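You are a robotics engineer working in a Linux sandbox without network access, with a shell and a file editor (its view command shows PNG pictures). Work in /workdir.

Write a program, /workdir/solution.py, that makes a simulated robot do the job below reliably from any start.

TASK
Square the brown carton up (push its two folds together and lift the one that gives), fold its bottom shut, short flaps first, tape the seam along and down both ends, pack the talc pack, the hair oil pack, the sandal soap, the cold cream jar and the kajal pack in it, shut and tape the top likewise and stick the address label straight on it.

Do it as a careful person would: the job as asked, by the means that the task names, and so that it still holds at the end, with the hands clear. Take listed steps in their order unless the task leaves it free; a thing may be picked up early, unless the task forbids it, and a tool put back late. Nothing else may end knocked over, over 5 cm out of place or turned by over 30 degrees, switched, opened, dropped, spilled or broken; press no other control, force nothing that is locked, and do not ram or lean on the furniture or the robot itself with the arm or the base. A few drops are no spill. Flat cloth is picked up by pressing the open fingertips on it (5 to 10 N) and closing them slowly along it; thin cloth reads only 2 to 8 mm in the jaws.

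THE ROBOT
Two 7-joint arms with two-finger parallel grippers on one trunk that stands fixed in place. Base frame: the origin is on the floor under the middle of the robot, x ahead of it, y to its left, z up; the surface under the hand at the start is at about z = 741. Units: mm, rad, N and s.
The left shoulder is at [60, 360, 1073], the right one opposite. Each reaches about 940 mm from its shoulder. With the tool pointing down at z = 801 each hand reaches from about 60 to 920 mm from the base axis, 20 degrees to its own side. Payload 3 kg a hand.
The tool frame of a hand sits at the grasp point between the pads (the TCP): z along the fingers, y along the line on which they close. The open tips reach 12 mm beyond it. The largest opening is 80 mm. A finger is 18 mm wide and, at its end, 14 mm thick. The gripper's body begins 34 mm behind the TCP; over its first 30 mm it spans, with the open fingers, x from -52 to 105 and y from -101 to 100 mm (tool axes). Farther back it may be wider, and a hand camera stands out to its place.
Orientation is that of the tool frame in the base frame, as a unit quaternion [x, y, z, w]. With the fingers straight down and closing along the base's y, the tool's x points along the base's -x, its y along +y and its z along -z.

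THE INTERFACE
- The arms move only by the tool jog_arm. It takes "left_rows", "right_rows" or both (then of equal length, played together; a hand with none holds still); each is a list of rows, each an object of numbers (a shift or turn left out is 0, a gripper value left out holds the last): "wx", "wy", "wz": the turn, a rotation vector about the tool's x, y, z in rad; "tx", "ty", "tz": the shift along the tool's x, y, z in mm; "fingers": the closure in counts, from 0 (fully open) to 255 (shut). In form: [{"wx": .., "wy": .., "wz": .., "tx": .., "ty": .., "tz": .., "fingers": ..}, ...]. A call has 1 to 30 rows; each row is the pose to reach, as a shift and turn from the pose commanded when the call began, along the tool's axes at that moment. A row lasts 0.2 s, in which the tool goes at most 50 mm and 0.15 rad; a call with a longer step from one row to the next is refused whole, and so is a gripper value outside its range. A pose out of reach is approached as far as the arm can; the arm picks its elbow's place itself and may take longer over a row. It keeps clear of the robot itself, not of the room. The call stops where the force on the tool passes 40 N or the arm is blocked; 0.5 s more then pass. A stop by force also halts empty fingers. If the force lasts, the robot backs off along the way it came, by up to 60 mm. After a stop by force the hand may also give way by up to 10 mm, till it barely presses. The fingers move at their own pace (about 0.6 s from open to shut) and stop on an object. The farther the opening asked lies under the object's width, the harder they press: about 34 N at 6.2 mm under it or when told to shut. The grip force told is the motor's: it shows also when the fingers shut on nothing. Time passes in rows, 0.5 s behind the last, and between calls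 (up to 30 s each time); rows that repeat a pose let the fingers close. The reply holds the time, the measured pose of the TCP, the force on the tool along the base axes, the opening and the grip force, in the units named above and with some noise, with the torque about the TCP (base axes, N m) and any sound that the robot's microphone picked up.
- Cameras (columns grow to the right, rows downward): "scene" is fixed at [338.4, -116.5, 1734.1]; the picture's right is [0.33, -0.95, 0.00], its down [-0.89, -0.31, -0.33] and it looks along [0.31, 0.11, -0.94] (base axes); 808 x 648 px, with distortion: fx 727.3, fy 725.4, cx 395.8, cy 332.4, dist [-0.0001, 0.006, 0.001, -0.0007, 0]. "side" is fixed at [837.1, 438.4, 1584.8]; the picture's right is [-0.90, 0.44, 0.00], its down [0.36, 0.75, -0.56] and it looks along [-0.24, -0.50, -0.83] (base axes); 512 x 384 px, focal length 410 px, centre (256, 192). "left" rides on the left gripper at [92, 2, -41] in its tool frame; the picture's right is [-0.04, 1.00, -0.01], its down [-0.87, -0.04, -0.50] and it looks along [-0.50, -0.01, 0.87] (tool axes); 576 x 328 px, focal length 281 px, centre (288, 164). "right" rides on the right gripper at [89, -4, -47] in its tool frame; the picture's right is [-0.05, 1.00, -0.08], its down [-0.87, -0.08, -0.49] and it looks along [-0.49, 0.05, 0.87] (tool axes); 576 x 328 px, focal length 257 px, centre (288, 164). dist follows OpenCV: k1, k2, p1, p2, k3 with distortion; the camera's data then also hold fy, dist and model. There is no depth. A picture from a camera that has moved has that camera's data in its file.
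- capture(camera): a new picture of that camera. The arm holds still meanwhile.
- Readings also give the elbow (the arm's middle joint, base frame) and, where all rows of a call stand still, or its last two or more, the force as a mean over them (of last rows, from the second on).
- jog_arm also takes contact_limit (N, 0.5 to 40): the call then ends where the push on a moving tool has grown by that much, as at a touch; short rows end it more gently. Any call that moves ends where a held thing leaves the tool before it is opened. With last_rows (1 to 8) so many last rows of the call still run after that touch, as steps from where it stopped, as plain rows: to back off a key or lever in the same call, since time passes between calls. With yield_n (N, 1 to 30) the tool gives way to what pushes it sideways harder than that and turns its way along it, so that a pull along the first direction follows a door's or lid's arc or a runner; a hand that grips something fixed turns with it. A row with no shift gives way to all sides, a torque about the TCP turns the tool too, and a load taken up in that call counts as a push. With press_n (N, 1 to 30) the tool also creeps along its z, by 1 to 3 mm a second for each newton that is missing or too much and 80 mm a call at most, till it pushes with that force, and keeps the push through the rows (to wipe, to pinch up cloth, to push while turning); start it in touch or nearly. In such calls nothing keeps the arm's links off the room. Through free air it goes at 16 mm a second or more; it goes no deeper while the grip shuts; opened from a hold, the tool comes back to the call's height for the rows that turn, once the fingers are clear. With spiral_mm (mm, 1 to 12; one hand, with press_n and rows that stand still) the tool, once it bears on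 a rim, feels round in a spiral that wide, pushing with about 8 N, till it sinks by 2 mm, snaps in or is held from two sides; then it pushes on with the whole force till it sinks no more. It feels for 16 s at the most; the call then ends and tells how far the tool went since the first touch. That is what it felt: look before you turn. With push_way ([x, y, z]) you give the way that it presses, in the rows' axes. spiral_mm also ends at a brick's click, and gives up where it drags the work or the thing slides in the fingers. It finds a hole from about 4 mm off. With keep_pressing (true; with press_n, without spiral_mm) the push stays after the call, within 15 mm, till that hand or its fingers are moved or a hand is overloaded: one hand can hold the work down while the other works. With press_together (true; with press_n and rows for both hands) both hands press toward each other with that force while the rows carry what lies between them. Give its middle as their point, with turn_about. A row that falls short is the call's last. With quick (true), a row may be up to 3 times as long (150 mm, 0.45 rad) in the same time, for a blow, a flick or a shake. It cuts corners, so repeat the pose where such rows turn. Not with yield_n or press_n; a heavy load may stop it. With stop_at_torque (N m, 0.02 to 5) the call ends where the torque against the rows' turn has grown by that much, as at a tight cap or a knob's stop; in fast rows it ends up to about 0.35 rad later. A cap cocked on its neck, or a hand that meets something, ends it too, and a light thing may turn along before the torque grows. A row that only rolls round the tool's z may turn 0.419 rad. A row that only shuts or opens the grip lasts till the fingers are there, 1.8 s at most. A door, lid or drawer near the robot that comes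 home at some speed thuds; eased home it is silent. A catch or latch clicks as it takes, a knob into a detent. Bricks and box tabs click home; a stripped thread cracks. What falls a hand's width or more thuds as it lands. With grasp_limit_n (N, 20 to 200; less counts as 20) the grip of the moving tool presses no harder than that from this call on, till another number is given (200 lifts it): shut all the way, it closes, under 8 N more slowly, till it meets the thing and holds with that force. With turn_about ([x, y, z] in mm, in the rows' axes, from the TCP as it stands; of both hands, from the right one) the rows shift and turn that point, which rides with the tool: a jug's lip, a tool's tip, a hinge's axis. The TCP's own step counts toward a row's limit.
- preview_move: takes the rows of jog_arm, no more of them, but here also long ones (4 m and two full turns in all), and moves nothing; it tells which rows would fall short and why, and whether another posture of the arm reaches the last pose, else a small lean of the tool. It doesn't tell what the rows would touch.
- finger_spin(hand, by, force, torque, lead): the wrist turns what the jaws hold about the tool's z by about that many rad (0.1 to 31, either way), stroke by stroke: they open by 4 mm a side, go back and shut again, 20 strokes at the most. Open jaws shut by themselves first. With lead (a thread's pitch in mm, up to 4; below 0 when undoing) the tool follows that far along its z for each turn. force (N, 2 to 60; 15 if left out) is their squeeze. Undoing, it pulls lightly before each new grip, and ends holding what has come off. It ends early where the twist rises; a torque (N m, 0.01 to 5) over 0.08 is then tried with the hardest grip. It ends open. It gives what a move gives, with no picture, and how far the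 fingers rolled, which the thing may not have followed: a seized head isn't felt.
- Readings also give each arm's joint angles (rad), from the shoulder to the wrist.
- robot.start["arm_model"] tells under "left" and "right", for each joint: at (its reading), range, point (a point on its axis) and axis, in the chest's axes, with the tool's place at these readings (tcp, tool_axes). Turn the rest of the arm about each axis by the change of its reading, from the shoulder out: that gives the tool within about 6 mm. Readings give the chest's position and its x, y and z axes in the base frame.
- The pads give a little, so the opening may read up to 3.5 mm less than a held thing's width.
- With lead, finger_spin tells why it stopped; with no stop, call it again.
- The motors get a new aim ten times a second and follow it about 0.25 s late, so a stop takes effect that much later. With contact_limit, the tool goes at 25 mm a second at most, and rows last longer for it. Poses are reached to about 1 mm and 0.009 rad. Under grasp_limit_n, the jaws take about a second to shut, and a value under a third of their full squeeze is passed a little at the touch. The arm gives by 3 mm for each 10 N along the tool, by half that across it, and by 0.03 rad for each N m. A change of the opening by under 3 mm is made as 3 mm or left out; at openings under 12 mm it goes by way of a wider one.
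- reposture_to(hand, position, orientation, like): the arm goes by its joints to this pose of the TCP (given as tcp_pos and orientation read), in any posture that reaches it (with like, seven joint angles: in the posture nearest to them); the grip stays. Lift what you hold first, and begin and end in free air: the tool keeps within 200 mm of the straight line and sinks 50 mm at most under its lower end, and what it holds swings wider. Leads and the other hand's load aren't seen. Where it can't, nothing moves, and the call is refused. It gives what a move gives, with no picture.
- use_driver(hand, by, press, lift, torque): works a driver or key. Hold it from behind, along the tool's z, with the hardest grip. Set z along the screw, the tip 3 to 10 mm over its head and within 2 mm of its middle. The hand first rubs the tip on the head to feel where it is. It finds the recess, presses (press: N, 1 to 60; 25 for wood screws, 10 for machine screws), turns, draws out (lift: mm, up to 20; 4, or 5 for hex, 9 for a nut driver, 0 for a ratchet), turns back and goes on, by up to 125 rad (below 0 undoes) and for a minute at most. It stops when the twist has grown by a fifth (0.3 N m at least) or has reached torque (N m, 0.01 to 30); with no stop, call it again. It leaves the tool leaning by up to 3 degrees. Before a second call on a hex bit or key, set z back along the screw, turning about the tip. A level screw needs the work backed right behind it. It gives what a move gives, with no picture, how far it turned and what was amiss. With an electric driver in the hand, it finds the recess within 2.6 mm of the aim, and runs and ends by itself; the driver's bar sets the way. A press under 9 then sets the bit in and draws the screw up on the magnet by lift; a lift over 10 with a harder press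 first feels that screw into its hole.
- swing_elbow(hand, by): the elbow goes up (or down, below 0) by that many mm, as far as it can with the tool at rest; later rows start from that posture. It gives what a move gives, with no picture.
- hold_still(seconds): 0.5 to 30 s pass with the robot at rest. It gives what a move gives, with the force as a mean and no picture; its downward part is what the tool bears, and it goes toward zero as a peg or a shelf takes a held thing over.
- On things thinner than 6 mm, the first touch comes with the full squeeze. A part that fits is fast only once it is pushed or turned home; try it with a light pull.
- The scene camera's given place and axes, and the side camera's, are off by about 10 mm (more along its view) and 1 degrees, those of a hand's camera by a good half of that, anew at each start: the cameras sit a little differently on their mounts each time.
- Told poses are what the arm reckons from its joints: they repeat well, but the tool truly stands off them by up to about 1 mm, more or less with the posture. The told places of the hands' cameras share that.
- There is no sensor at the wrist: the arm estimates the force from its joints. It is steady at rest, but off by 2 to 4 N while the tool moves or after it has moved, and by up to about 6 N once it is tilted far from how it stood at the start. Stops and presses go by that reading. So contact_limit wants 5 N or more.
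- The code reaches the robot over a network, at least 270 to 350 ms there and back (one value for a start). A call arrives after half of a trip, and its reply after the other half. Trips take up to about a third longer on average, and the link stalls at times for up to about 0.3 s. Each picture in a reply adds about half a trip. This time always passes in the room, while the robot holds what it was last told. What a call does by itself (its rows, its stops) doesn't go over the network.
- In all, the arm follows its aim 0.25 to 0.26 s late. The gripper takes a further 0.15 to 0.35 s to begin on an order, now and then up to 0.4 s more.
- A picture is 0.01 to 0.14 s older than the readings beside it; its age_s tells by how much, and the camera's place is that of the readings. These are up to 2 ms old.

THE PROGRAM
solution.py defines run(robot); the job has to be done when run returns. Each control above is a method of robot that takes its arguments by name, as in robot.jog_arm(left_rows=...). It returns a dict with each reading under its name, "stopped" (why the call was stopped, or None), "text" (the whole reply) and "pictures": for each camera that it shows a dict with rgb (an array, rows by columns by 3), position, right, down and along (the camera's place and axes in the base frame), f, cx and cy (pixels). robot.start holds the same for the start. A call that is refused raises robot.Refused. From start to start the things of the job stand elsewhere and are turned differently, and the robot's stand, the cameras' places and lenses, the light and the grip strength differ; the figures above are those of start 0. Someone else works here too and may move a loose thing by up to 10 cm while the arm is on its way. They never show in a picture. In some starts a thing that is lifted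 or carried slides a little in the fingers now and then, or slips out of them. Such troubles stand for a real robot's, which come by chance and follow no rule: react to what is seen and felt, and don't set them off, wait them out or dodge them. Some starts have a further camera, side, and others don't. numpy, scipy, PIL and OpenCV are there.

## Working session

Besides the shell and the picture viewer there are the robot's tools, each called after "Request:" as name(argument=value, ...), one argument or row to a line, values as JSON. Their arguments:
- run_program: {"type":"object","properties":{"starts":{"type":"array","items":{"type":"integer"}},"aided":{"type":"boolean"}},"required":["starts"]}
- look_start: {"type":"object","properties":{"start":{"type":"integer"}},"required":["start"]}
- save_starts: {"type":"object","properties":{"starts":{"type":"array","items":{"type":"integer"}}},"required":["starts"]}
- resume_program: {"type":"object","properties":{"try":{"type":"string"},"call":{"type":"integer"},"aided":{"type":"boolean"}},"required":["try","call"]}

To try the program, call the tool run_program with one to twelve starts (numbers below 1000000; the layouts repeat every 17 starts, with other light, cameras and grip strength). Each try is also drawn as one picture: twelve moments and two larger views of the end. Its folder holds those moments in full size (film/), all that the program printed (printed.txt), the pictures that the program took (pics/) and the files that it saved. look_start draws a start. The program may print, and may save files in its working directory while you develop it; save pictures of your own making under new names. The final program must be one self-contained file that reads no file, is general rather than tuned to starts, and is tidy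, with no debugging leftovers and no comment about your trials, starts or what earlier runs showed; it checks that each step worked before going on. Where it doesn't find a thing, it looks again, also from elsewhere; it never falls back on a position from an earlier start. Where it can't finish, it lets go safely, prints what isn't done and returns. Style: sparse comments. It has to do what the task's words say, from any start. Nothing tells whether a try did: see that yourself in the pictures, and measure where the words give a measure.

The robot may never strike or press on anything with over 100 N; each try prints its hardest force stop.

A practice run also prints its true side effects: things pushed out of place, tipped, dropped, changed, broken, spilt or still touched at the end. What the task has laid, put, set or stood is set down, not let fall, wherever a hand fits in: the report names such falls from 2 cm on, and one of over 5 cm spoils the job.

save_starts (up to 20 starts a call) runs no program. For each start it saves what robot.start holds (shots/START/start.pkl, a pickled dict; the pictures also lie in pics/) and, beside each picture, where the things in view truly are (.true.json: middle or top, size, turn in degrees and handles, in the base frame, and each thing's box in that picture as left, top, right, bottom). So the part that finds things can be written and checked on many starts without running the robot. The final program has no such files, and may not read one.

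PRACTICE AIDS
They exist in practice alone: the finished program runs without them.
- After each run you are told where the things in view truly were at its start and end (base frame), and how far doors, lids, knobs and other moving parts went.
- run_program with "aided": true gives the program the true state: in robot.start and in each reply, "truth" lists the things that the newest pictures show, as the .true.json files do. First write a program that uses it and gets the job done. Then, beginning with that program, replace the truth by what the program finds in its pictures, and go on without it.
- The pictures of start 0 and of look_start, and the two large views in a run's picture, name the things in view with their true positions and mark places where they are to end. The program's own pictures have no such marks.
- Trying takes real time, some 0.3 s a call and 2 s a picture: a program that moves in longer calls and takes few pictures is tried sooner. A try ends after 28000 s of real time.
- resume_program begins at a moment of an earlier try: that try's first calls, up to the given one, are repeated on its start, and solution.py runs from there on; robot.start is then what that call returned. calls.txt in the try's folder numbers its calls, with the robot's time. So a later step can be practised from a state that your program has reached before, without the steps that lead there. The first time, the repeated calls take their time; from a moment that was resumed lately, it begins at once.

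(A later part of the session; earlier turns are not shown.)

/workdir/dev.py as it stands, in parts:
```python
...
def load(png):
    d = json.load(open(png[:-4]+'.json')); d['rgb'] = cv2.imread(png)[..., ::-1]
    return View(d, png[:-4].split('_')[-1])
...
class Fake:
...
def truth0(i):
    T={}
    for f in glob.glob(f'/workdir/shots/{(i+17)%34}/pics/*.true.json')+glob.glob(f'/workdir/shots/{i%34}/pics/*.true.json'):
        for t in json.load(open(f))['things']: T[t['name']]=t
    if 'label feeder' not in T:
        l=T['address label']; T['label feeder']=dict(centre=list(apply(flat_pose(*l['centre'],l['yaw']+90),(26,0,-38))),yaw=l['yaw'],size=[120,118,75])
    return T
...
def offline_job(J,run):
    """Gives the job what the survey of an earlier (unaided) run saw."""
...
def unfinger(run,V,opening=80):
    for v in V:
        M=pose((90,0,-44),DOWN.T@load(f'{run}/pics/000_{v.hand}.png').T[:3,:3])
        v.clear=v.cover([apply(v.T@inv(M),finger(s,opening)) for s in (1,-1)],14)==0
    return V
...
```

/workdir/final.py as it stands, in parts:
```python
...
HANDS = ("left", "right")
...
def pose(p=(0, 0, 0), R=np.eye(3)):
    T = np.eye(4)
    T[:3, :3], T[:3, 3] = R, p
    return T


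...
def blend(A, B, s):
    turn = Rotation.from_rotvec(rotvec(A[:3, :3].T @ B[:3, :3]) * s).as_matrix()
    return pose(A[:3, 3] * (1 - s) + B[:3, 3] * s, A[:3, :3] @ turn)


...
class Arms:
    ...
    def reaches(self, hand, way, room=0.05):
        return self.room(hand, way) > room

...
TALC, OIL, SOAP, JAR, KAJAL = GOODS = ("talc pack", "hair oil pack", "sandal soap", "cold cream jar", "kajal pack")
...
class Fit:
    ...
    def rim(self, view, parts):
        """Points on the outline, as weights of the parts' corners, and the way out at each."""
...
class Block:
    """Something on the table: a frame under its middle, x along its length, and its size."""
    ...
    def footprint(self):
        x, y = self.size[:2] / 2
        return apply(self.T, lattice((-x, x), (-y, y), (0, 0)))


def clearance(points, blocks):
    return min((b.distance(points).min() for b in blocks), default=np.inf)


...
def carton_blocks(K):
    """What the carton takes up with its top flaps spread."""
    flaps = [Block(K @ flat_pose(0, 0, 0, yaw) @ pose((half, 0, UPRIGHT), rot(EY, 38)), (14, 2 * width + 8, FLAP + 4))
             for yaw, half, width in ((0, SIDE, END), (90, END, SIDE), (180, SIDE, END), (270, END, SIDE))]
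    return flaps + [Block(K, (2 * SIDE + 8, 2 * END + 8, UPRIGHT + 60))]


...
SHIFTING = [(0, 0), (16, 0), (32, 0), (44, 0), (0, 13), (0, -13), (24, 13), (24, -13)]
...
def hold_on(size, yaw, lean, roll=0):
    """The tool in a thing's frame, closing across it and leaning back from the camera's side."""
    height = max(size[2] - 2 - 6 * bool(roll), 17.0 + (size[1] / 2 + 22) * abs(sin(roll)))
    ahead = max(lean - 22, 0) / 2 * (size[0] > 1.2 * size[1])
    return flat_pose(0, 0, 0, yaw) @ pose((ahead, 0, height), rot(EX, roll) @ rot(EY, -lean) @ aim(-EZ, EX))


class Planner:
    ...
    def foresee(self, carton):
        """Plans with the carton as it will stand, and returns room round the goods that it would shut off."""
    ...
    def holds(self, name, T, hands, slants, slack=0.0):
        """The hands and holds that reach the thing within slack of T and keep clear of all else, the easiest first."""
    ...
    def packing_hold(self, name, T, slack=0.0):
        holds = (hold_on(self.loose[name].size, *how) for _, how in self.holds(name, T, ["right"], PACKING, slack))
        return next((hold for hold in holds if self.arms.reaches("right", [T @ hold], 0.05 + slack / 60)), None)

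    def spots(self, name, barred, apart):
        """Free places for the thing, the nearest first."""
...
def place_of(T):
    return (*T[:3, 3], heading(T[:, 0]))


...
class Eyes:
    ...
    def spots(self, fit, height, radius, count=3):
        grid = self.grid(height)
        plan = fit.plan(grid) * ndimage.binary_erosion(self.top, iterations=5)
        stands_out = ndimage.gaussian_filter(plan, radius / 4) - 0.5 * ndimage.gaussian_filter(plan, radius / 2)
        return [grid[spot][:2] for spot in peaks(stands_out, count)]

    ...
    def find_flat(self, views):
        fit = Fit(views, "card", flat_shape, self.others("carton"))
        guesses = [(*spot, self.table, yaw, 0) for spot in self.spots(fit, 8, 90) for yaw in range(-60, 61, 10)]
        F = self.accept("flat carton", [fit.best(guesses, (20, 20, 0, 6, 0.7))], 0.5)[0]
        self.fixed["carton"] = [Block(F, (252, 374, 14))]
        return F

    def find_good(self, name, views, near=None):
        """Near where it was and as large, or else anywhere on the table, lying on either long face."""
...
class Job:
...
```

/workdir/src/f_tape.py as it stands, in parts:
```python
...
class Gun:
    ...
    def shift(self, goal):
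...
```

```bash
cd /workdir && cat dev.py | head -220 && cat exp/retr.py
```

```text
import glob, time, pickle, os, json
for _f in sorted(glob.glob('/workdir/src/*.py')):
    exec(compile(open(_f).read(), _f, 'exec'))
np.set_printoptions(precision=1, suppress=True, linewidth=200)
STD = ('stops so far','taken','time_s','left_','right_','chest','left joints','right joints')
def extra(r):
    return ' | '.join(l for l in r['text'].split('\n') if not l.startswith(STD)).replace('the force on the tool changed by as much as was asked; the commanded pose now lies on the row\'s line, as far along as the tool got','touch')
class Log:
    """Prints a line for each call."""
    def __init__(s, robot, quiet=False):
        s.r = robot; s.start = robot.start;
        if 'arm_model' not in s.start: s.start = {**s.start, 'arm_model': pickle.load(open('/workdir/shots/0/start.pkl','rb'))['arm_model']}
        if 'left_tcp_pos' not in s.start: s.start = {**s.start, **robot.hold_still(seconds=0.5)}
        s.Refused = robot.Refused; s.n = 0; s.T = {}; s.quiet = quiet; s.trace=None; s.frame=np.eye(4)
        s.note(robot.start)
    def note(s, r):
        s.seen = [t['name'] for t in r.get('truth') or []]
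        for t in r.get('truth') or []: s.T[t['name']] = t
    def __getattr__(s, name):
        f = getattr(s.r, name)
        def g(**k):
            r = f(**k); s.n += 1; s.note(r); s.held(r); s.wallgap(name,k,r)
            hs = [h for h in HANDS if h+'_rows' in k or k.get('hand') == h] or ([] if name == 'capture' else HANDS)
            if s.trace and name!='capture' and s.trace[0]<=s.n<=s.trace[1]: s.line(r)
            if s.quiet==2 or s.quiet and extra(r) in ('','heard: rip'): return r
            if name == 'preview_move': print(f'  [{s.n}] preview', r['text']); return r
            print(f"  [{s.n}] {r.get('time_s')} {name} {k.get('camera','')}", *[f"{h[0].upper()} {np.array(r[h+'_tcp_pos'])} F{np.array(r[h+'_force'])} w{r[h+'_grip_width']}" for h in hs], 'STOP' if r['stopped'] else '', extra(r), flush=True)
            return r
        return g
    def held(s, r):
        A=s.__dict__.get('A'); H=s.__dict__.setdefault('H',{})
        for h in HANDS:
            if A is None or h+'_tcp_pos' not in r: continue
            T=inv(pose(r[h+'_tcp_pos'],Rotation.from_quat(r[h+'_orientation']).as_matrix()))
            c={n:apply(T,[s.T[n]['centre']]+list(s.T[n].get('handles') or [])).ravel() for n in s.seen if n in GOODS or 'gun' in n}
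            if h not in A.taken or not c: H[h]=c; continue
            n=min(c,key=lambda n:np.linalg.norm(c[n][-3:]))
            if n in H[h] and 2.2<np.abs(c[n]-H[h][n]).max() and not ("gun" in n and c[n][3:]@c[n][3:]<50**2): print(f'   [{s.n}] slid {n}',c[n]-H[h][n],r[h+'_grip_force']); H[h]=c
    def wallgap(s, name, k, r):
        A=s.__dict__.get('A'); E=s.__dict__.get('E')
        if A is None or E.rim is None or not ('right_rows' in k or k.get('hand')=='right'): return
        q0,q1=A.joints('right'),np.array(r['right_joint angles']); y=0
        for u in np.linspace(0,1,9) if name=='reposture_to' else [1]:
            T,P,_=A.chain['right'].forward(q0+u*(q1-q0)); y=min(y,apply(T,HAND)[:,1].min(),P[:,1].min()-70)
        if y<E.rim[:,0,1].min()-55: print(f'   [{s.n}] near wall {name} {y-E.rim[:,0,1].min():.0f}')
    def line(s, r):
        B,a,fl=true_box(s); Fi=inv(s.frame); f=lambda v:' '.join(f'{x:.1f}' for x in v)
        o=[f'[{s.n}]']+[f"{h[0].upper()} {f(apply(Fi,r[h+'_tcp_pos']))} F {f(Fi[:3,:3]@r[h+'_force'])} |" for h in HANDS]+[f'a={a:.0f}']
        if B is not None: B=Fi@B; o+=[f(B[:3,3]),f'yaw{heading(B[:3,0]):.0f} xz{deg(np.arcsin(B[2,0])):.0f} zz{deg(np.arcsin(np.clip(B[2,2],-1,1))):.0f}']
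        if s.__dict__.get('q'): o+=[' '.join(f'{x:.1f}' for x in r[s.q+'_joint angles'])]
        print(*o,' '.join(f'{k}{v}' for k,v in sorted(fl.items()) if abs(v)>1 and not (k[1]=='b' and v>87)),'STOP' if r['stopped'] else '',*re.findall(r"heard: (.*)", r["text"]),flush=True)
    def wall(s):
        for n in s.seen:
            if n.endswith('wall'): return 180-s.T[n]['now'] if 'back' in n else s.T[n]['now']
    def carton(s, *more):
        o = []
        for n in s.seen:
            t = s.T[n]
            if 'now' in t: o.append(f"{''.join(w[0] for w in n.split()[2:])}={t['now']:.0f}")
            elif n in ('brown carton',) or 'tape' in n or n in more: o.append(f"[{n} {t.get('centre', t.get('top'))} yaw {t.get('yaw')} tilt {t.get('tilt')} {t.get('handles','')}]")
        print('   truth:', *o)
def load(png):
    d = json.load(open(png[:-4]+'.json')); d['rgb'] = cv2.imread(png)[..., ::-1]
    return View(d, png[:-4].split('_')[-1])
def save(name, rgb): cv2.imwrite(name, np.ascontiguousarray(rgb[..., ::-1]))
def planimg(v, F, x0, x1, y0, y1, s=3, g=20):
    """x to the right, y up"""
    im = cv2.remap(v.rgb, v.project(apply(F,np.stack(np.meshgrid(np.arange(x0, x1, 1/s), np.arange(y1, y0, -1/s),0),-1)[:,:,0])).astype(np.float32),None,cv2.INTER_CUBIC)
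    for x in range(int(np.ceil(x0/g))*g, int(x1), g):
        cv2.putText(im, str(x), (int((x-x0)*s)-8, 10), 0, 0.33, (255,255,0), 1)
        for y in range(int(np.ceil(y0/g))*g, int(y1), g):
            cv2.circle(im, (int((x-x0)*s), int((y1-y)*s)), 1, (0,255,255), -1)
    for y in range(int(np.ceil(y0/g))*g, int(y1), g): cv2.putText(im, str(y), (0, int((y1-y)*s)+4), 0, 0.33, (255,255,0), 1)
    return im
def mount(robot, A, h):
    return inv(pose(robot.start[h+'_tcp_pos'], Rotation.from_quat(robot.start[h+'_orientation']).as_matrix())) @ View(robot.start['pictures'][h]).T
def campose(Tc, at, d, up, dist):
    z = unit(d); dn = -unit(np.array(up)-z*(z@np.array(up)))
    return pose(np.array(at) - z*dist, np.column_stack([np.cross(dn,z),dn,z])) @ inv(Tc)

class Fake:
    Refused=ValueError
    def __init__(s,i): s.start=pickle.load(open(f'/workdir/shots/{i}/start.pkl','rb'))
def truth0(i):
    T={}
    for f in glob.glob(f'/workdir/shots/{(i+17)%34}/pics/*.true.json')+glob.glob(f'/workdir/shots/{i%34}/pics/*.true.json'):
        for t in json.load(open(f))['things']: T[t['name']]=t
    if 'label feeder' not in T:
        l=T['address label']; T['label feeder']=dict(centre=list(apply(flat_pose(*l['centre'],l['yaw']+90),(26,0,-38))),yaw=l['yaw'],size=[120,118,75])
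    return T
def postures(C, poses, n=60, seed=0):
    rng=np.random.default_rng(seed); out=[]
    for _ in range(n):
        q=rng.uniform(C.low*.7,C.high*.7); q[0]*=.6; q[2]*=.7
        q,m=C.solve(poses[0],q,60)
        if m>1: continue
        for k in range(8): q,m=C.solve(poses[0],q)
        qe,room=C.follow(q,poses)
        out.append((room,q,qe,C.forward(q)[1][3],C.forward(qe)[1][3]))
    return sorted(out,key=lambda o:-o[0])
def repo(A,h,poses):
    o=[o for o in postures(A.chain[h],poses,40) if min(o[3][2],o[4][2])>1090]
    q0=A.joints(h)
    o.sort(key=lambda o:-min(o[0],.4)+.03*np.abs(o[1]-q0).sum())
    T=poses[0]
    r=A.call('reposture_to',hand=h,position=T[:3,3].tolist(),orientation=Rotation.from_matrix(T[:3,:3]).as_quat().tolist(),like=o[0][1].tolist())
    A.cmd[h]=T
    print('   posture',round(o[0][0],2),o[0][1],'got',A.joints(h))
def repo(A,h,poses,zmin=1090,n=40):
    C=A.chain[h]
    o=[o for o in postures(C,poses,n) if min(o[3][2],o[4][2])>zmin]
    q0=A.joints(h)
    o.sort(key=lambda o:-min(o[0],.4)+.03*np.abs(o[1]-q0).sum())
    goto_q(A,h,o[0][1],poses[0])
    print('   posture',round(o[0][0],2),o[0][1],'got',A.joints(h))
def goto_q(A,h,q1,T1,depth=0):
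    C=A.chain[h]
    try:
        A.call('reposture_to',hand=h,position=T1[:3,3].tolist(),orientation=Rotation.from_matrix(T1[:3,:3]).as_quat().tolist(),like=q1.tolist())
        A.cmd[h]=T1
    except A.robot.Refused as e:
        print('   refused',depth,e)
        if depth>2: raise
        qm=(A.joints(h)+q1)/2
        Tm=C.forward(qm)[0]; print('   mid was at',Tm[:3,3])
        Tm[:3,3]=(A.cmd[h][:3,3]+T1[:3,3])/2+(0,0,40)
        qm,miss=C.solve(Tm,qm,40)
        goto_q(A,h,qm,C.forward(qm)[0],depth+1); goto_q(A,h,q1,T1,depth+1)
def true_box(robot):
    """Frame at the middle of the tube: x to the left wall, y front to back, z bottom to top; wall angle; flap angles."""
    T={n:robot.T[n] for n in robot.seen}; a=robot.wall()
    if a is None: a=getattr(robot,'_a',90) if '_a' in robot.__dict__ else 90
    robot.__dict__['_a']=a
    d=np.array([-np.cos(rad(a)),np.sin(rad(a)),0]); n=np.array([d[1],-d[0],0])
    C={'front':-75*d-2*EY,'back':75*d+2*EY,'left':110*EX+2*n,'right':-110*EX-2*n}
    N={'front':-EY,'back':EY,'left':n,'right':-n}
    P,Q,fl=[],[],{}
    for w,c in C.items():
        t=T.get('brown carton' if w=='front' else f'brown carton {w} wall')
        if t: P.append(c);Q.append(t['centre'])
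        for e,s in (('top',1),('bottom',-1)):
            t=T.get(f'brown carton {w} {e} flap')
            if t:
                p=c+s*EZ*(48 if w in('front','back') else 44); P+=[p,p+38*(s*EZ*np.cos(rad(t['now']))-N[w]*np.sin(rad(t['now'])))]; Q+=[t['pivot'],t['centre']]; fl[w[0]+e[0]]=round(t['now'])
    if len(P)<3: return None,a,fl
    P,Q=np.array(P),np.array(Q); R=Rotation.align_vectors(Q-Q.mean(0),P-P.mean(0))[0].as_matrix()
    return pose(Q.mean(0)-R@P.mean(0),R),a,fl
def say(robot,A,*w):
    B,a,fl=true_box(robot)
    print(*w,'L',A.force('left'),'R',A.force('right'),f'a={a:.0f}',*(() if B is None else (B[:3,3].round().astype(int),f'yaw{heading(B[:3,0]):.0f} xz{deg(np.arcsin(B[2,0])):.0f} zz{deg(np.arcsin(B[2,2])):.0f}')),' '.join(f'{k}{v}' for k,v in sorted(fl.items()) if v),flush=True)

class TrueEyes:
    """Stands in for the vision while the moves are worked out."""
    def __init__(s, arms): s.arms=arms; s.r=arms.robot; s.table=s.r.T['brown carton']['foot_top_z'][0] if 'brown carton' in s.r.T else None
    def stock(s,i):
        T=truth0(i); s.goods={n:s.block(T[n]) for n in GOODS}
        s.fixed={'feeder':[s.block(T['label feeder']),Block(s.block(T['address label']).T,(80,118,77))]}
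    def block(s,t): return Block(flat_pose(*t['centre'][:2],s.table,t['yaw']),t['size'])
    def on_table(s,P): return P[:,0].min()>570 and P[:,1].max()<300 and P[:,0].max()<900
    def good(s,name,hand):
        s.arms.call('capture',camera=hand); b=s.block(s.r.T[name]); was=s.goods[name]
        y=heading(was.T[:,0]); b.T=flat_pose(*b.T[:3,3],y if name==JAR else y+wrap(heading(b.T[:,0])-y,180))
        print('   good',name,hand,b.T[:2,3],round(heading(b.T[:,0])),s.r.n); s.goods[name]=b; return b
    def flat(s):
        A=s.arms
        if A.cmd['right'][2,3]<900: A.go({'right':shifted(A.cmd['right'],(0,0,230))})
        A.call('capture',camera='right')
        if 'brown carton' not in s.r.seen: A.call('capture',camera='side')
        t=s.r.T['brown carton']; F=flat_pose(*t['centre'][:2],s.table,t['yaw']+90)@pose((0,-75,0)); print('flat',F[:2,3],round(heading(F[:,0]))); return F
    def gun(s,near):
        A=s.arms
        A.bring('right',[pose((660,-600,s.table+320),DOWN)] if near is None else [pose((min(near[0,3]-70,700),near[1,3],s.table+320),DOWN)]); A.call('capture',camera='right')
        if 'red tape gun' not in s.r.seen: print('gun not seen',s.r.seen); return near
        t=s.r.T['red tape gun']; print('gun',t['handles'][0],t['yaw']); return flat_pose(*t['handles'][0],t['yaw'])
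    def box(s,near,*w):
        s.arms.call('capture',camera='scene'); B,a,fl=true_box(s.r)
        K=flat_pose(*B[:2,3],s.table,heading(near[:,0])+wrap(heading(B[:,0])-heading(near[:,1]),180)); o=inv(near)@K
        print(*w,f'[{s.r.n}] a={a:.0f} yaw {heading(K[:,0]):.0f} off',o[:2,3],round(heading(o[:,0]),1),*[f'{k}{v}' for k,v in sorted(fl.items()) if abs(v)>1 and not (k[1]=='b' and v>87)]); return K

def rooms(make, hands=HANDS, Ws=((635,-280,748),(680,-280,730)), w=8):
    A=Arms(Fake(0)); o=[]
    for h in hands:
        for W in Ws:
            way=make(flat_pose(*W,w)); way=[x[h] if isinstance(x,dict) else x for x in way]
            q,r=A.chain[h].posture([A.above(h,way[0])]+way,A.joints(h)); o.append(f'{h[0]}{r:.2f}(q7 {q[6]:.1f})')
    return ' '.join(o)

def hand_views(run): return [load(f) for f in sorted(glob.glob(run+'/pics/*.png')) if f[:-4].split('_')[-1] in HANDS]
def overlay(v, fit, numbers, z=3, like=None, half=None, base=None):
    parts=fit.parts(numbers); w,n=fit.rim(v,parts); px=v.project(w@np.vstack(parts))
    im=v.rgb if like is None else np.dstack([np.nan_to_num(like*255,nan=c) for c in (0,0,120)]).astype(np.uint8)
    im=cv2.resize(im,None,fx=z,fy=z,interpolation=cv2.INTER_CUBIC) if base is None else base
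    for p in px: cv2.circle(im,tuple(np.int32(((p+.5)*z-.5)*16)),12 if z>1 else 6,(0,255,255),-1,shift=4)
    if half:
        c=np.int32(np.clip(v.project(np.vstack(parts)).mean(0),half,np.array([576,328])-half)*z); im=im[c[1]-half*z:c[1]+half*z,c[0]-half*z:c[0]+half*z]
    return im
def offline_job(J,run):
    """Gives the job what the survey of an earlier (unaided) run saw."""
    f=run+'/survey.pkl'; E=J.eyes
    if not os.path.exists(f):
        E.look_round=lambda aside=0: unfinger(run,hand_views(run)[2:13]); J.survey(); del E.look_round
        pickle.dump(({a:getattr(E,a) for a in 'colours offset tone rim top table'.split()},{n:(b.T,b.size) for n,b in E.goods.items()},
                     {n:[(b.T,b.size) for b in l] for n,l in E.fixed.items()},J.label,J.bench,J.gun.home,J.gun.park,J.carton.K),open(f,'wb'))
    D,g,fx,J.label,J.bench,J.gun.home,J.gun.park,J.carton.K=pickle.load(open(f,'rb')); E.__dict__.update(D)
    E.goods.update({n:Block(*b) for n,b in g.items()}); E.fixed.update({n:[Block(*b) for b in l] for n,l in fx.items()})
    J.gun.G=J.gun.park; E.fixed['gun']=gun_blocks(J.gun.G); J.arms.high=E.table+315
def unfinger(run,V,opening=80):
    for v in V:
        M=pose((90,0,-44),DOWN.T@load(f'{run}/pics/000_{v.hand}.png').T[:3,:3])
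        v.clear=v.cover([apply(v.T@inv(M),finger(s,opening)) for s in (1,-1)],14)==0
    return V
def prepared(run):
    V=unfinger(run,hand_views(run)[2:13]); E=Eyes(None)
    E.adjust(V); return E,V
def sees(v,p): return np.isfinite(sample(v.log,v.project(np.array([[p]],float)))).all()

def debug_run(robot, state=None, first=None, last=99, prep=None, retry=True):
    """state: pickle saved after a step of an earlier try (resume at that call)."""
    robot=Log(robot,1); J=Job(robot); robot.E=E=J.eyes; robot.A=A=J.arms; acc=E.accept
    def err(a,b,p=360): o=inv(b)@a; return f'e({o[0,3]:.1f} {o[1,3]:.1f} {wrap(heading(o[:,0]),p):.1f})'
import sys; sys.path.insert(0,'/workdir')
from dev import *
for s,ks in ((414,(257,276,289,292,311,327)),(407,(604,607))):
    run=f'/workdir/runs/104_start{s}'; J=Job(Fake(s%17)); offline_job(J,run); E=J.eyes; E.fixed['carton']=[Block(J.turned(52),(166,236,100))]
    for k in ks:
        W=unfinger(run,[load(f'{run}/pics/{k}_right.png')])
        for v in W: v.T=v.T@E.offset[v.hand]; v.log=v.log-E.tone[v.hand]
        acc=E.accept; E.accept=lambda w,f,l:(print(' q',[round(float(x[1]),2) for x in f],end=' '),acc(w,f,l))[1]
        try: G,fl=E.find_gun(W); print(s,k,np.array(place_of(G)),fl)
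        except Failed as e: print(e)
        E.accept=acc
A=J.arms
for f in (0,180): print(f,A.room('right',lowering(J.gun.park,f)),[round(A.chain['right'].span(T)) for T in lowering(J.gun.park,f)])
for over in (0,200): print([round(A.room('right',[flat_pose(660-over/3,-580,E.table+390+over,y)@pose(R=DOWN)]),2) for y in range(0,360,45)])
```

```bash
cd /workdir && sed -n 220,300p dev.py; sed -n 25,140p runs/111_start511/calls.txt | cut -c1-150; ls runs/111_start511/pics | grep png | head -50 | tr '\n' ' '
```

```text
    def err(a,b,p=360): o=inv(b)@a; return f'e({o[0,3]:.1f} {o[1,3]:.1f} {wrap(heading(o[:,0]),p):.1f})'
    def accept(w,fits,least):
        n,q=max(fits,key=lambda f:f[1]); T=flat_pose(*n[:4]); o=''; S={k:robot.T[k] for k in robot.seen}
        try:
            if w=='carton':
                B,a,fl=true_box(robot); o=err(T,flat_pose(*B[:3,3],heading(B[:,0])-90),180)+f' a{a:.0f} '+' '.join(f'{k}{v}' for k,v in sorted(fl.items()) if abs(v)>1 and not (k[1]=='b' and v>87))
            elif w=='flat carton': t=S['brown carton']; o=err(T,flat_pose(*t['centre'],t['yaw']+90)@pose((0,-75,0)))+f" dz{n[2]-t['foot_top_z'][0]:.1f}"
            elif w=='tape gun': t=S['red tape gun']; o=err(T,flat_pose(*t['handles'][0],t['yaw']))
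            elif 'label' in w: t=robot.T['address label']; o=err(T,flat_pose(*t['centre'],t['yaw']+90))
            else: t=robot.T[w]; o=err(T,flat_pose(*t['centre'],t['yaw']),180 if w!=JAR else .01)
        except Exception: pass
        print(f'   [{robot.n}] see {w}',*[f'{v:.0f}' for v in n[[0,1,3]]],n[4:].round().astype(int),f'q{100*q:.0f}',o,flush=True)
        return acc(w,fits,least)
    E.accept=accept
    keys=dict(eyes='colours offset tone rim top goods fixed table',carton='K top flaps',gun='G home park',arms='high',self='label bench')
    part=lambda p:J if p=='self' else getattr(J,p); k0=0
    if state:
        k0,robot.n,D=pickle.load(open(state,'rb'))
        for (p,a),v in D.items():
            if a=='goods': E.goods.update({n:Block(*b) for n,b in v.items()})
            elif a=='fixed': E.fixed.update({n:[Block(*b) for b in l] for n,l in v.items()})
            else: setattr(part(p),a,v)
    if prep: prep(J,robot)
    t0=time.time()
    def saved(k,step,what):
        def go():
            print(f'== {k} {what} [{robot.n}] {A.last["time_s"]:.0f}s real {time.time()-t0:.0f}',flush=True)
            try: step()
            except Exception as e:
                import traceback
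                print('   !!',*[f'{os.path.basename(f.filename)[2:-3]}:{f.lineno}' for f in traceback.extract_tb(e.__traceback__)[1:]]); raise
            D={(p,a):getattr(part(p),a) for p,l in keys.items() for a in l.split()}
            D['eyes','goods']={n:(b.T,b.size) for n,b in E.goods.items()}; D['eyes','fixed']={n:[(b.T,b.size) for b in l] for n,l in E.fixed.items()}
            pickle.dump((k+1,robot.n,D),open(f'state{k+1:02}.pkl','wb'))
        return go
    steps=[(w,saved(k,s,w)) for k,(w,s) in enumerate(J.steps())][k0 if first is None else first:last+1]
    if retry: J.steps=lambda:steps; J.run()
    else:
        for w,s in steps: s()
    print('END',A.last['time_s'],round(time.time()-t0))
class Tee:
    def __init__(s): s.f=open('log.txt','w'); s.L=''
    def write(s,t): s.f.write(t); s.L+=t
    def flush(s): s.f.flush()
def quiet_run(robot,tail=4,**k):
    import sys,traceback
    out=sys.stdout; sys.stdout=T=Tee()
    try: debug_run(robot,**k)
    except Exception as e: traceback.print_exc(file=T,limit=-3); print('ERR',repr(e))
    finally: T.flush(); sys.stdout=out
    L=T.L.splitlines(); print(*[l[:110] for l in L[:-tail] if l.startswith(('Trying','Letting','Not done'))][:6],*[l[:200] for l in L[-tail:]],sep='\n')
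def restored(run,k):
    _,n,D=pickle.load(open(f'{run}/state{k:02}.pkl','rb')); E=Eyes(None)
    for a in 'colours offset tone rim top table'.split(): setattr(E,a,D.get(('eyes',a),E.colours))
    E.goods={n:Block(*b) for n,b in D['eyes','goods'].items()}; E.fixed={n:[Block(*b) for b in l] for n,l in D['eyes','fixed'].items()}
    return E,D,n
def pics_before(run,E,n,count=2):
    calls=[int(l.split()[0]) for l in open(run+'/calls.txt') if 'capture' in l]; fs=sorted([f for f in glob.glob(run+'/pics/*.png') if '/000_' not in f],key=lambda f:int(f.split('/')[-1].split('_')[0]))
    fs=[f for f,c in zip(fs,calls[-len(fs):]) if c<=n][-count:]; V=[load(f) for f in fs]
    for v in V: v.T=v.T@E.offset[v.hand]; v.log=v.log-E.tone[v.hand]; v.colours=E.colours[v.hand]
    return V
25 48.7 s reposture_to
26 49.7 s jog_arm
27 50.0 s capture
28 53.2 s jog_arm
29 53.5 s capture
30 57.9 s jog_arm
31 58.2 s capture
32 60.1 s jog_arm
33 67.8 s jog_arm
34 68.1 s capture
35 71.9 s jog_arm
36 73.9 s jog_arm
37 76.5 s jog_arm
38 78.1 s jog_arm
39 82.9 s jog_arm
40 83.9 s jog_arm
41 85.8 s jog_arm
42 87.2 s jog_arm
43 88.8 s jog_arm
44 90.7 s jog_arm
45 92.4 s jog_arm
46 92.7 s capture
47 96.6 s jog_arm
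48 96.9 s capture
49 98.3 s jog_arm
50 101.9 s jog_arm
51 104.0 s jog_arm
52 108.8 s jog_arm
53 111.1 s jog_arm
54 112.3 s jog_arm
55 112.6 s capture
56 117.4 s jog_arm
57 119.8 s jog_arm
58 120.1 s capture
59 121.9 s jog_arm
60 124.5 s jog_arm
61 126.3 s jog_arm
62 127.9 s jog_arm
63 132.1 s jog_arm
64 133.1 s jog_arm
65 135.2 s jog_arm
66 136.4 s jog_arm
67 138.0 s jog_arm
68 140.6 s jog_arm
69 143.7 s jog_arm
70 145.4 s jog_arm
71 145.7 s capture
72 147.7 s jog_arm
73 152.3 s jog_arm
74 156.3 s jog_arm
75 158.3 s jog_arm
76 158.6 s capture
77 161.2 s jog_arm
78 163.4 s jog_arm
79 165.2 s jog_arm
80 165.5 s capture
81 167.5 s jog_arm
82 171.9 s jog_arm
83 174.9 s jog_arm
84 176.9 s jog_arm
85 177.2 s capture
86 181.6 s jog_arm
87 184.2 s jog_arm
88 185.9 s jog_arm
89 186.2 s capture
90 188.2 s jog_arm
91 192.4 s jog_arm
92 194.0 s jog_arm
93 196.2 s jog_arm
94 196.5 s capture
95 200.8 s jog_arm
96 201.9 s jog_arm
97 203.6 s jog_arm
98 203.9 s capture
99 205.9 s jog_arm
100 210.3 s jog_arm
101 211.9 s jog_arm
102 214.1 s jog_arm
103 214.4 s capture
104 218.7 s jog_arm
105 222.3 s jog_arm
106 223.9 s jog_arm
107 224.2 s capture
108 226.3 s jog_arm
109 230.6 s jog_arm
110 233.4 s jog_arm
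111 235.4 s jog_arm
112 235.8 s capture
113 240.7 s jog_arm
114 241.7 s jog_arm
115 243.3 s jog_arm
116 243.6 s capture
117 245.6 s jog_arm
118 250.0 s jog_arm
119 251.6 s jog_arm
120 253.6 s jog_arm
121 253.9 s capture
122 258.1 s jog_arm
123 262.3 s jog_arm
124 263.9 s jog_arm
125 264.2 s capture
126 266.2 s jog_arm
127 270.5 s jog_arm
128 272.1 s jog_arm
129 274.1 s jog_arm
130 274.4 s capture
131 279.0 s jog_arm
132 280.6 s jog_arm
133 282.2 s jog_arm
134 282.6 s capture
135 284.5 s jog_arm
136 288.6 s jog_arm
137 291.0 s jog_arm
138 293.1 s jog_arm
139 293.4 s capture
140 297.7 s jog_arm
000_left.png 000_right.png 000_scene.png 000_side.png 006_left.png 009_left.png 013_left.png 015_left.png 018_left.png 023_right.png 025_right.png 029_right.png 033_right.png 035_right.png 038_right.png 042_right.png 057_right.png 060_right.png 069_right.png 073_right.png 089_right.png 095_right.png 100_right.png 106_right.png 111_right.png 117_right.png 122_right.png 127_right.png 132_right.png 138_right.png 143_right.png 149_right.png 153_right.png 159_right.png 163_right.png 169_right.png 173_right.png 179_right.png 183_right.png 189_right.png 194_right.png 199_right.png 204_right.png 209_right.png 213_right.png 219_right.png 224_right.png 232_right.png 235_right.png 241_right.png 
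```

```bash
cd /workdir && cat mont.py; python3 - <<'E'
import cv2,numpy as np
fs=['069','073','089','095','100','106','111','117','122','127','132','138']
ims=[cv2.putText(cv2.imread(f'runs/111_start511/pics/{f}_right.png'),f,(5,20),0,.7,(0,0,255),2) for f in fs]
cv2.imwrite('v/a.png',np.vstack([np.hstack(ims[i:i+3]) for i in range(0,12,3)]))
E
```

```text
import sys,cv2,numpy as np,os
# usage: mont.py out cols scale files...
out,cols,sc=sys.argv[1],int(sys.argv[2]),float(sys.argv[3])
ims=[]
for f in sys.argv[4:]:
    im=cv2.imread(f); im=cv2.resize(im,None,fx=sc,fy=sc,interpolation=cv2.INTER_CUBIC if sc>1 else cv2.INTER_AREA)
    cv2.putText(im,os.path.basename(f),(3,14),0,0.5,(0,255,255),1); ims.append(im)
h=max(i.shape[0] for i in ims); w=max(i.shape[1] for i in ims)
rows=(len(ims)+cols-1)//cols
M=np.zeros((rows*h,cols*w,3),np.uint8)
for k,i in enumerate(ims): M[k//cols*h:k//cols*h+i.shape[0],k%cols*w:k%cols*w+i.shape[1]]=i
cv2.imwrite(out,M)
```

View /workdir/v/a.png

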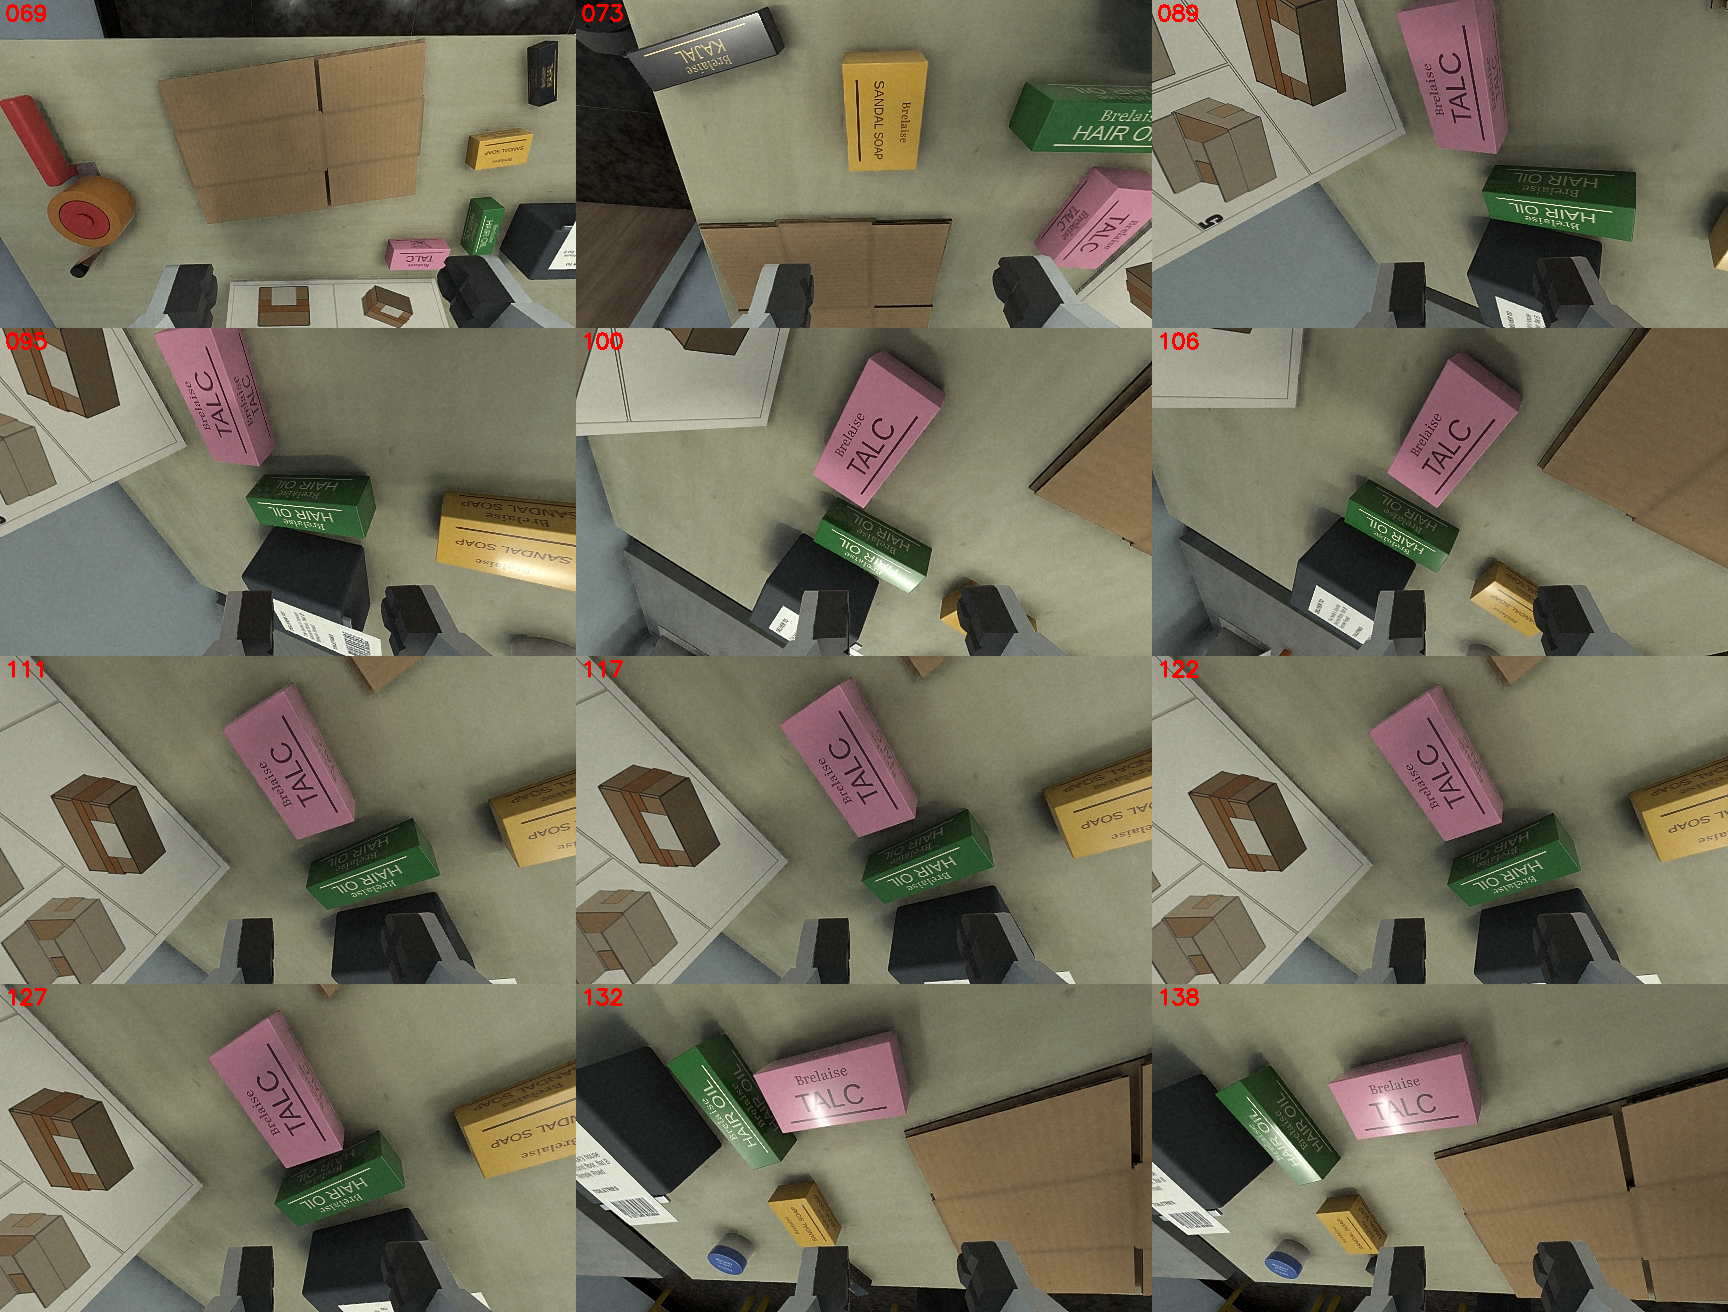

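```bash
cd /workdir && cat > exp/t511.py <<'E'
import sys; sys.path.insert(0,'/workdir')
from dev import *
run='/workdir/runs/111_start511'; J=Job(Fake(1)); offline_job(J,run); E=J.eyes; P=J.goods.plan
def show(): print({n[:5]:np.array(place_of(b.T))[[0,1,3]].round().tolist() for n,b in E.goods.items()})
show(); print({n:b.size.round() for n,b in E.goods.items()}); print('carton',np.array(place_of(J.carton.K)),'bench',np.array(place_of(J.bench)),'label',np.array(place_of(J.label)))
def view(k):
    W=unfinger(run,[load(f'{run}/pics/{k}_right.png')],40)
    for v in W: v.T=v.T@E.offset[v.hand]; v.log=v.log-E.tone[v.hand]; v.colours=E.colours[v.hand]
    return W
carton,bench=J.carton,J.bench
flat = bench @ pose((0, -40, 0))
room = [Block(bench, (270, 500, 100))] + P.foresee(carton_blocks(bench))
zone=[Block(blend(carton.K, flat, s), (256, 378, 14)) for s in np.linspace(0.15, 1, 7)]
print('zone',[n for n,b in E.goods.items() if clearance(b.footprint(),zone)<0],'room',[n for n,b in E.goods.items() if clearance(b.footprint(),room)<0],len(room))
F=E.find_flat(view('069')); print(np.array(place_of(F)))
E.find_good(SOAP,view('132')+view('138'))
for k in ('100','106','117','127','138'):
    E.find_good(TALC,view(k)); show()
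    T=E.goods[TALC].T
    hs=P.holds(TALC,T,HANDS,SHIFTING); print(' holds',hs,'pack',P.packing_hold(TALC,T) is not None, 'reach',[J.arms.reaches(h,[T@hold_on(E.goods[TALC].size,*w)]) for h,w in hs])
    print(' spots',len(list(P.spots(TALC,room,12))),len(list(P.spots(TALC,room,30))),' shift',P.shift(TALC,room) is not None, 'in room',clearance(E.goods[TALC].footprint(),room))
print([np.array(place_of(T))[[0,1,3]].round().tolist() for T in P.spots(TALC,room,12)][:30])
print(E.rim[:,0].round().tolist())
E
python3 exp/t511.py
```

```text
{'talc ': [905.0, -97.0, 89.0], 'hair ': [844.0, 6.0, 5.0], 'sanda': [693.0, -10.0, 98.0], 'cold ': [643.0, 177.0, 0.0], 'kajal': [582.0, 20.0, 21.0]}
{'talc pack': array([105.,  52.,  31.]), 'hair oil pack': array([105.,  36.,  36.]), 'sandal soap': array([76., 49., 28.]), 'cold cream jar': array([52., 52., 36.]), 'kajal pack': array([83., 22., 20.])}
carton [ 738.3 -246.5  731.     6.2] bench [ 660. -280.  731.    8.] label [830.2 132.5 806.   -1.1]
zone [] room ['talc pack', 'sandal soap'] 2
[ 675.3 -312.9  731.     6.7]
{'talc ': [894.0, -95.0, 88.0], 'hair ': [844.0, 6.0, 5.0], 'sanda': [701.0, 16.0, -1.0], 'cold ': [643.0, 177.0, 0.0], 'kajal': [582.0, 20.0, 21.0]}
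 holds [] pack False reach []
 spots 200 135  shift False in room -59.02775668214656
{'talc ': [845.0, -107.0, 86.0], 'hair ': [844.0, 6.0, 5.0], 'sanda': [701.0, 16.0, -1.0], 'cold ': [643.0, 177.0, 0.0], 'kajal': [582.0, 20.0, 21.0]}
 holds [('right', (0, 24, -13))] pack False reach [np.True_]
 spots 200 136  shift False in room -25.67017350517142
{'talc ': [840.0, -96.0, 86.0], 'hair ': [844.0, 6.0, 5.0], 'sanda': [701.0, 16.0, -1.0], 'cold ': [643.0, 177.0, 0.0], 'kajal': [582.0, 20.0, 21.0]}
 holds [('right', (0, 24, -13))] pack False reach [np.True_]
 spots 199 137  shift False in room -19.467990156054952
{'talc ': [833.0, -82.0, 85.0], 'hair ': [844.0, 6.0, 5.0], 'sanda': [701.0, 16.0, -1.0], 'cold ': [643.0, 177.0, 0.0], 'kajal': [582.0, 20.0, 21.0]}
 holds [('right', (0, 24, -13))] pack False reach [np.True_]
 spots 198 136  shift False in room -12.468778435438253
{'talc ': [846.0, -128.0, 86.0], 'hair ': [844.0, 6.0, 5.0], 'sanda': [701.0, 16.0, -1.0], 'cold ': [643.0, 177.0, 0.0], 'kajal': [582.0, 20.0, 21.0]}
 holds [('right', (0, 24, -13))] pack False reach [np.True_]
 spots 200 138  shift False in room -27.092147329614278
[[700.0, 80.0, 0.0], [680.0, 80.0, 0.0], [700.0, 100.0, 25.0], [700.0, 100.0, 0.0], [680.0, 100.0, 25.0], [680.0, 100.0, 0.0], [700.0, 120.0, 25.0], [700.0, 120.0, 45.0], [660.0, 100.0, 0.0], [640.0, 100.0, 0.0], [620.0, 100.0, 0.0], [620.0, 100.0, -25.0], [740.0, 200.0, 45.0], [760.0, 220.0, 25.0], [760.0, 220.0, 45.0], [740.0, 220.0, 25.0], [740.0, 220.0, 45.0], [820.0, 240.0, 0.0], [720.0, 220.0, -60.0], [800.0, 240.0, 25.0], [800.0, 240.0, 0.0], [780.0, 240.0, 25.0], [780.0, 240.0, 0.0], [780.0, 240.0, 45.0], [760.0, 240.0, 25.0], [760.0, 240.0, 0.0], [760.0, 240.0, 45.0], [740.0, 240.0, 25.0], [740.0, 240.0, 0.0], [740.0, 240.0, 45.0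]]
[[998.0, 348.0], [982.0, 364.0], [970.0, 368.0], [690.0, 372.0], [562.0, 372.0], [554.0, 368.0], [542.0, 356.0], [534.0, -84.0], [530.0, -320.0], [526.0, -640.0], [526.0, -732.0], [554.0, -840.0], [566.0, -852.0], [602.0, -856.0], [786.0, -860.0], [986.0, -860.0], [998.0, -848.0]]
```

```bash
cd /workdir && cat exp/plansim.py; nproc; cat src/d_shapes.py; python3 -c "
from dev import *
for n,t in truth0(1).items():
    if n in GOODS: print(n,t['centre'],t['yaw'])"
```

```text
import sys; sys.path.insert(0,'/workdir')
from dev import *
class Sim(Goods):
    def trouble(s,name):
        if name!=s.target: return False
        s.target=None; t=s.loose[name]
        for _ in range(200):
            b=Block(shifted(t.T,s.rng.uniform(50,100)*rot(EZ,s.rng.uniform(0,360))[:,0]),t.size)
            if s.eyes.on_table(b.footprint()) and clearance(b.footprint(),s.plan.others(name))>10:
                s.loose[name]=b; s.log.append(f"M:{name.split()[-2]}>{b.T[0,3]:.0f},{b.T[1,3]:.0f}"); return True
    def shift(s,name,hand,hold,down,spot):
        if not s.trouble(name): s.log.append(f"S{hand[0]}:{name.split()[-2]}>{spot[0,3]:.0f},{spot[1,3]:.0f}"); s.loose[name]=Block(spot,s.loose[name].size)
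    def draw(s,name,hand,hold,o,spot):
        if not s.trouble(name): s.log.append(f"D{hand[0]}:{name.split()[-2]}>{spot[0,3]:.0f},{spot[1,3]:.0f}(t{deg(np.arccos(-hold[2,2])):.0f})"); s.loose[name]=Block(spot,s.loose[name].size)
for i in eval(sys.argv[1]):
    t0=time.time(); r=Log(Fake(i%17),2); A=Arms(r); E=TrueEyes(A); T=truth0(i%17); E.table=T['talc pack']['foot_top_z'][0]; E.stock(i%17); A.high=E.table+315
    x0=min(b.footprint()[:,0].min() for b in E.goods.values()); y1=max(310,T['label feeder']['centre'][1]+150); E.on_table=lambda Q:Q[:,0].min()>min(x0,555)-1 and Q[:,1].max()<y1
    P=Sim(A,E); P.log=[]; t=T['brown carton']; E.fixed['carton']=[Block(flat_pose(*t['centre'][:2],E.table,t['yaw']+90)@pose((0,-75,0)),(248,370,13))]
    P.rng=np.random.default_rng(i); P.target=GOODS[i//17%5] if i>=17 else None
    W=flat_pose(680 if x0>545 else 660,-280 if y1<440 else -240,E.table,8)
    try:
        zone=[Block(W,(270,500,100))]+P.plan.foresee(carton_blocks(W)); F=E.fixed['carton'][0].T; G=W@pose((0,-40,0))
        P.make_room([Block(blend(F,G,u),(256,378,13)) for u in np.linspace(0.15,1,7)],zone); P.log.append('|')
        E.fixed['carton'][0].T=G; P.make_room(zone,[]); P.log.append('||')
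        E.fixed['carton']=carton_blocks(W); P.plan.later=P.plan
        for n in GOODS:
            for k in range(12):
                if P.plan.packing_hold(n,P.loose[n].T) is None:
                    try: P.ease(n,[])
                    except Beyond:
                        if 'HAUL' in P.log: raise
                        P.log.append('HAUL'); E.fixed['carton']=carton_blocks(W@pose((0,-150,0)))
                elif not P.trouble(n): P.loose.pop(n); P.log.append('ok'); break
            else: P.log.append('LOOP '+n); break
    except Failed as e: P.log.append('FAIL '+str(e))
    if len(sys.argv)>2 or any(l[:4] in('FAIL','LOOP','HAUL') for l in P.log): print(i,i%17,*P.log,f'{time.time()-t0:.0f}s',*[f"{b.T[:2,3].round()}{heading(b.T[:,0]):.0f}" for b in list(P.loose.values())[:1]+E.fixed['feeder'][:1]*bool(P.loose)],flush=True)
2


# ---------------------------------------------------------------- shapes

def cuboid(xs, ys, zs):
    return np.array(list(product(*[v if np.ndim(v) else (-v, v) for v in (xs, ys, zs)])), float)


def drum(x, y, radius, zs):
    return np.array([(x + radius * cos(a), y + radius * sin(a), z) for a in range(0, 360, 15) for z in zs])


def lattice(xs, ys, zs, pitch=13.0):
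    axes = [np.linspace(a, b, int(np.ceil(abs(b - a) / pitch)) + 1) for a, b in (xs, ys, zs)]
    return np.stack(np.meshgrid(*axes), -1).reshape(-1, 3)


HAND = np.vstack([lattice((-18, 18), (-101, 101), (-34, -100), 19), lattice((80, 105), (-14, 14), (-41, -80), 28),
                  lattice((-52, -30), (-21, 21), (-40, -82), 22), lattice((-45, 45), (-88, 45), (-105, -260), 45)])
FINGER = np.array([(x, y, z) for x in (-9, 0, 9) for y, z in ((0, 12), (14, 12), (18, -2), (22, -16), (26, -30))], float)
WRIST = lattice((-55, 55), (-55, 55), (-60, 0), 37)


def finger(side, opening):
    return (FINGER + opening / 2 * EY) * (1, side, 1)


def outline(chain, T, opening, sides=(1, -1)):
    """Points on a hand and its wrist."""
    return np.vstack([apply(T, np.vstack([HAND] + [finger(s, opening) for s in sides])), chain.wrist(T) + WRIST])


class Block:
    """Something on the table: a frame under its middle, x along its length, and its size."""

    def __init__(self, T, size):
        self.T, self.size = T, np.array(size, float)

    def distance(self, points):
        p = np.abs(apply(inv(self.T), points)) - self.size * (0.5, 0.5, 1)
        return np.linalg.norm(np.maximum(p, 0), axis=-1) + np.minimum(p.max(-1), 0)

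    def grown(self, by):
        return Block(self.T, self.size + (2 * by, 2 * by, 0))

    def footprint(self):
        x, y = self.size[:2] / 2
        return apply(self.T, lattice((-x, x), (-y, y), (0, 0)))


def clearance(points, blocks):
    return min((b.distance(points).min() for b in blocks), default=np.inf)
talc pack [906.0, -96.0, 745.0] -91.0
hair oil pack [843.0, 7.0, 748.0] 5.0
sandal soap [692.0, -9.0, 744.0] -82.0
cold cream jar [642.0, 178.0, 748.0] 56.0
kajal pack [582.0, 21.0, 740.0] -159.0
```

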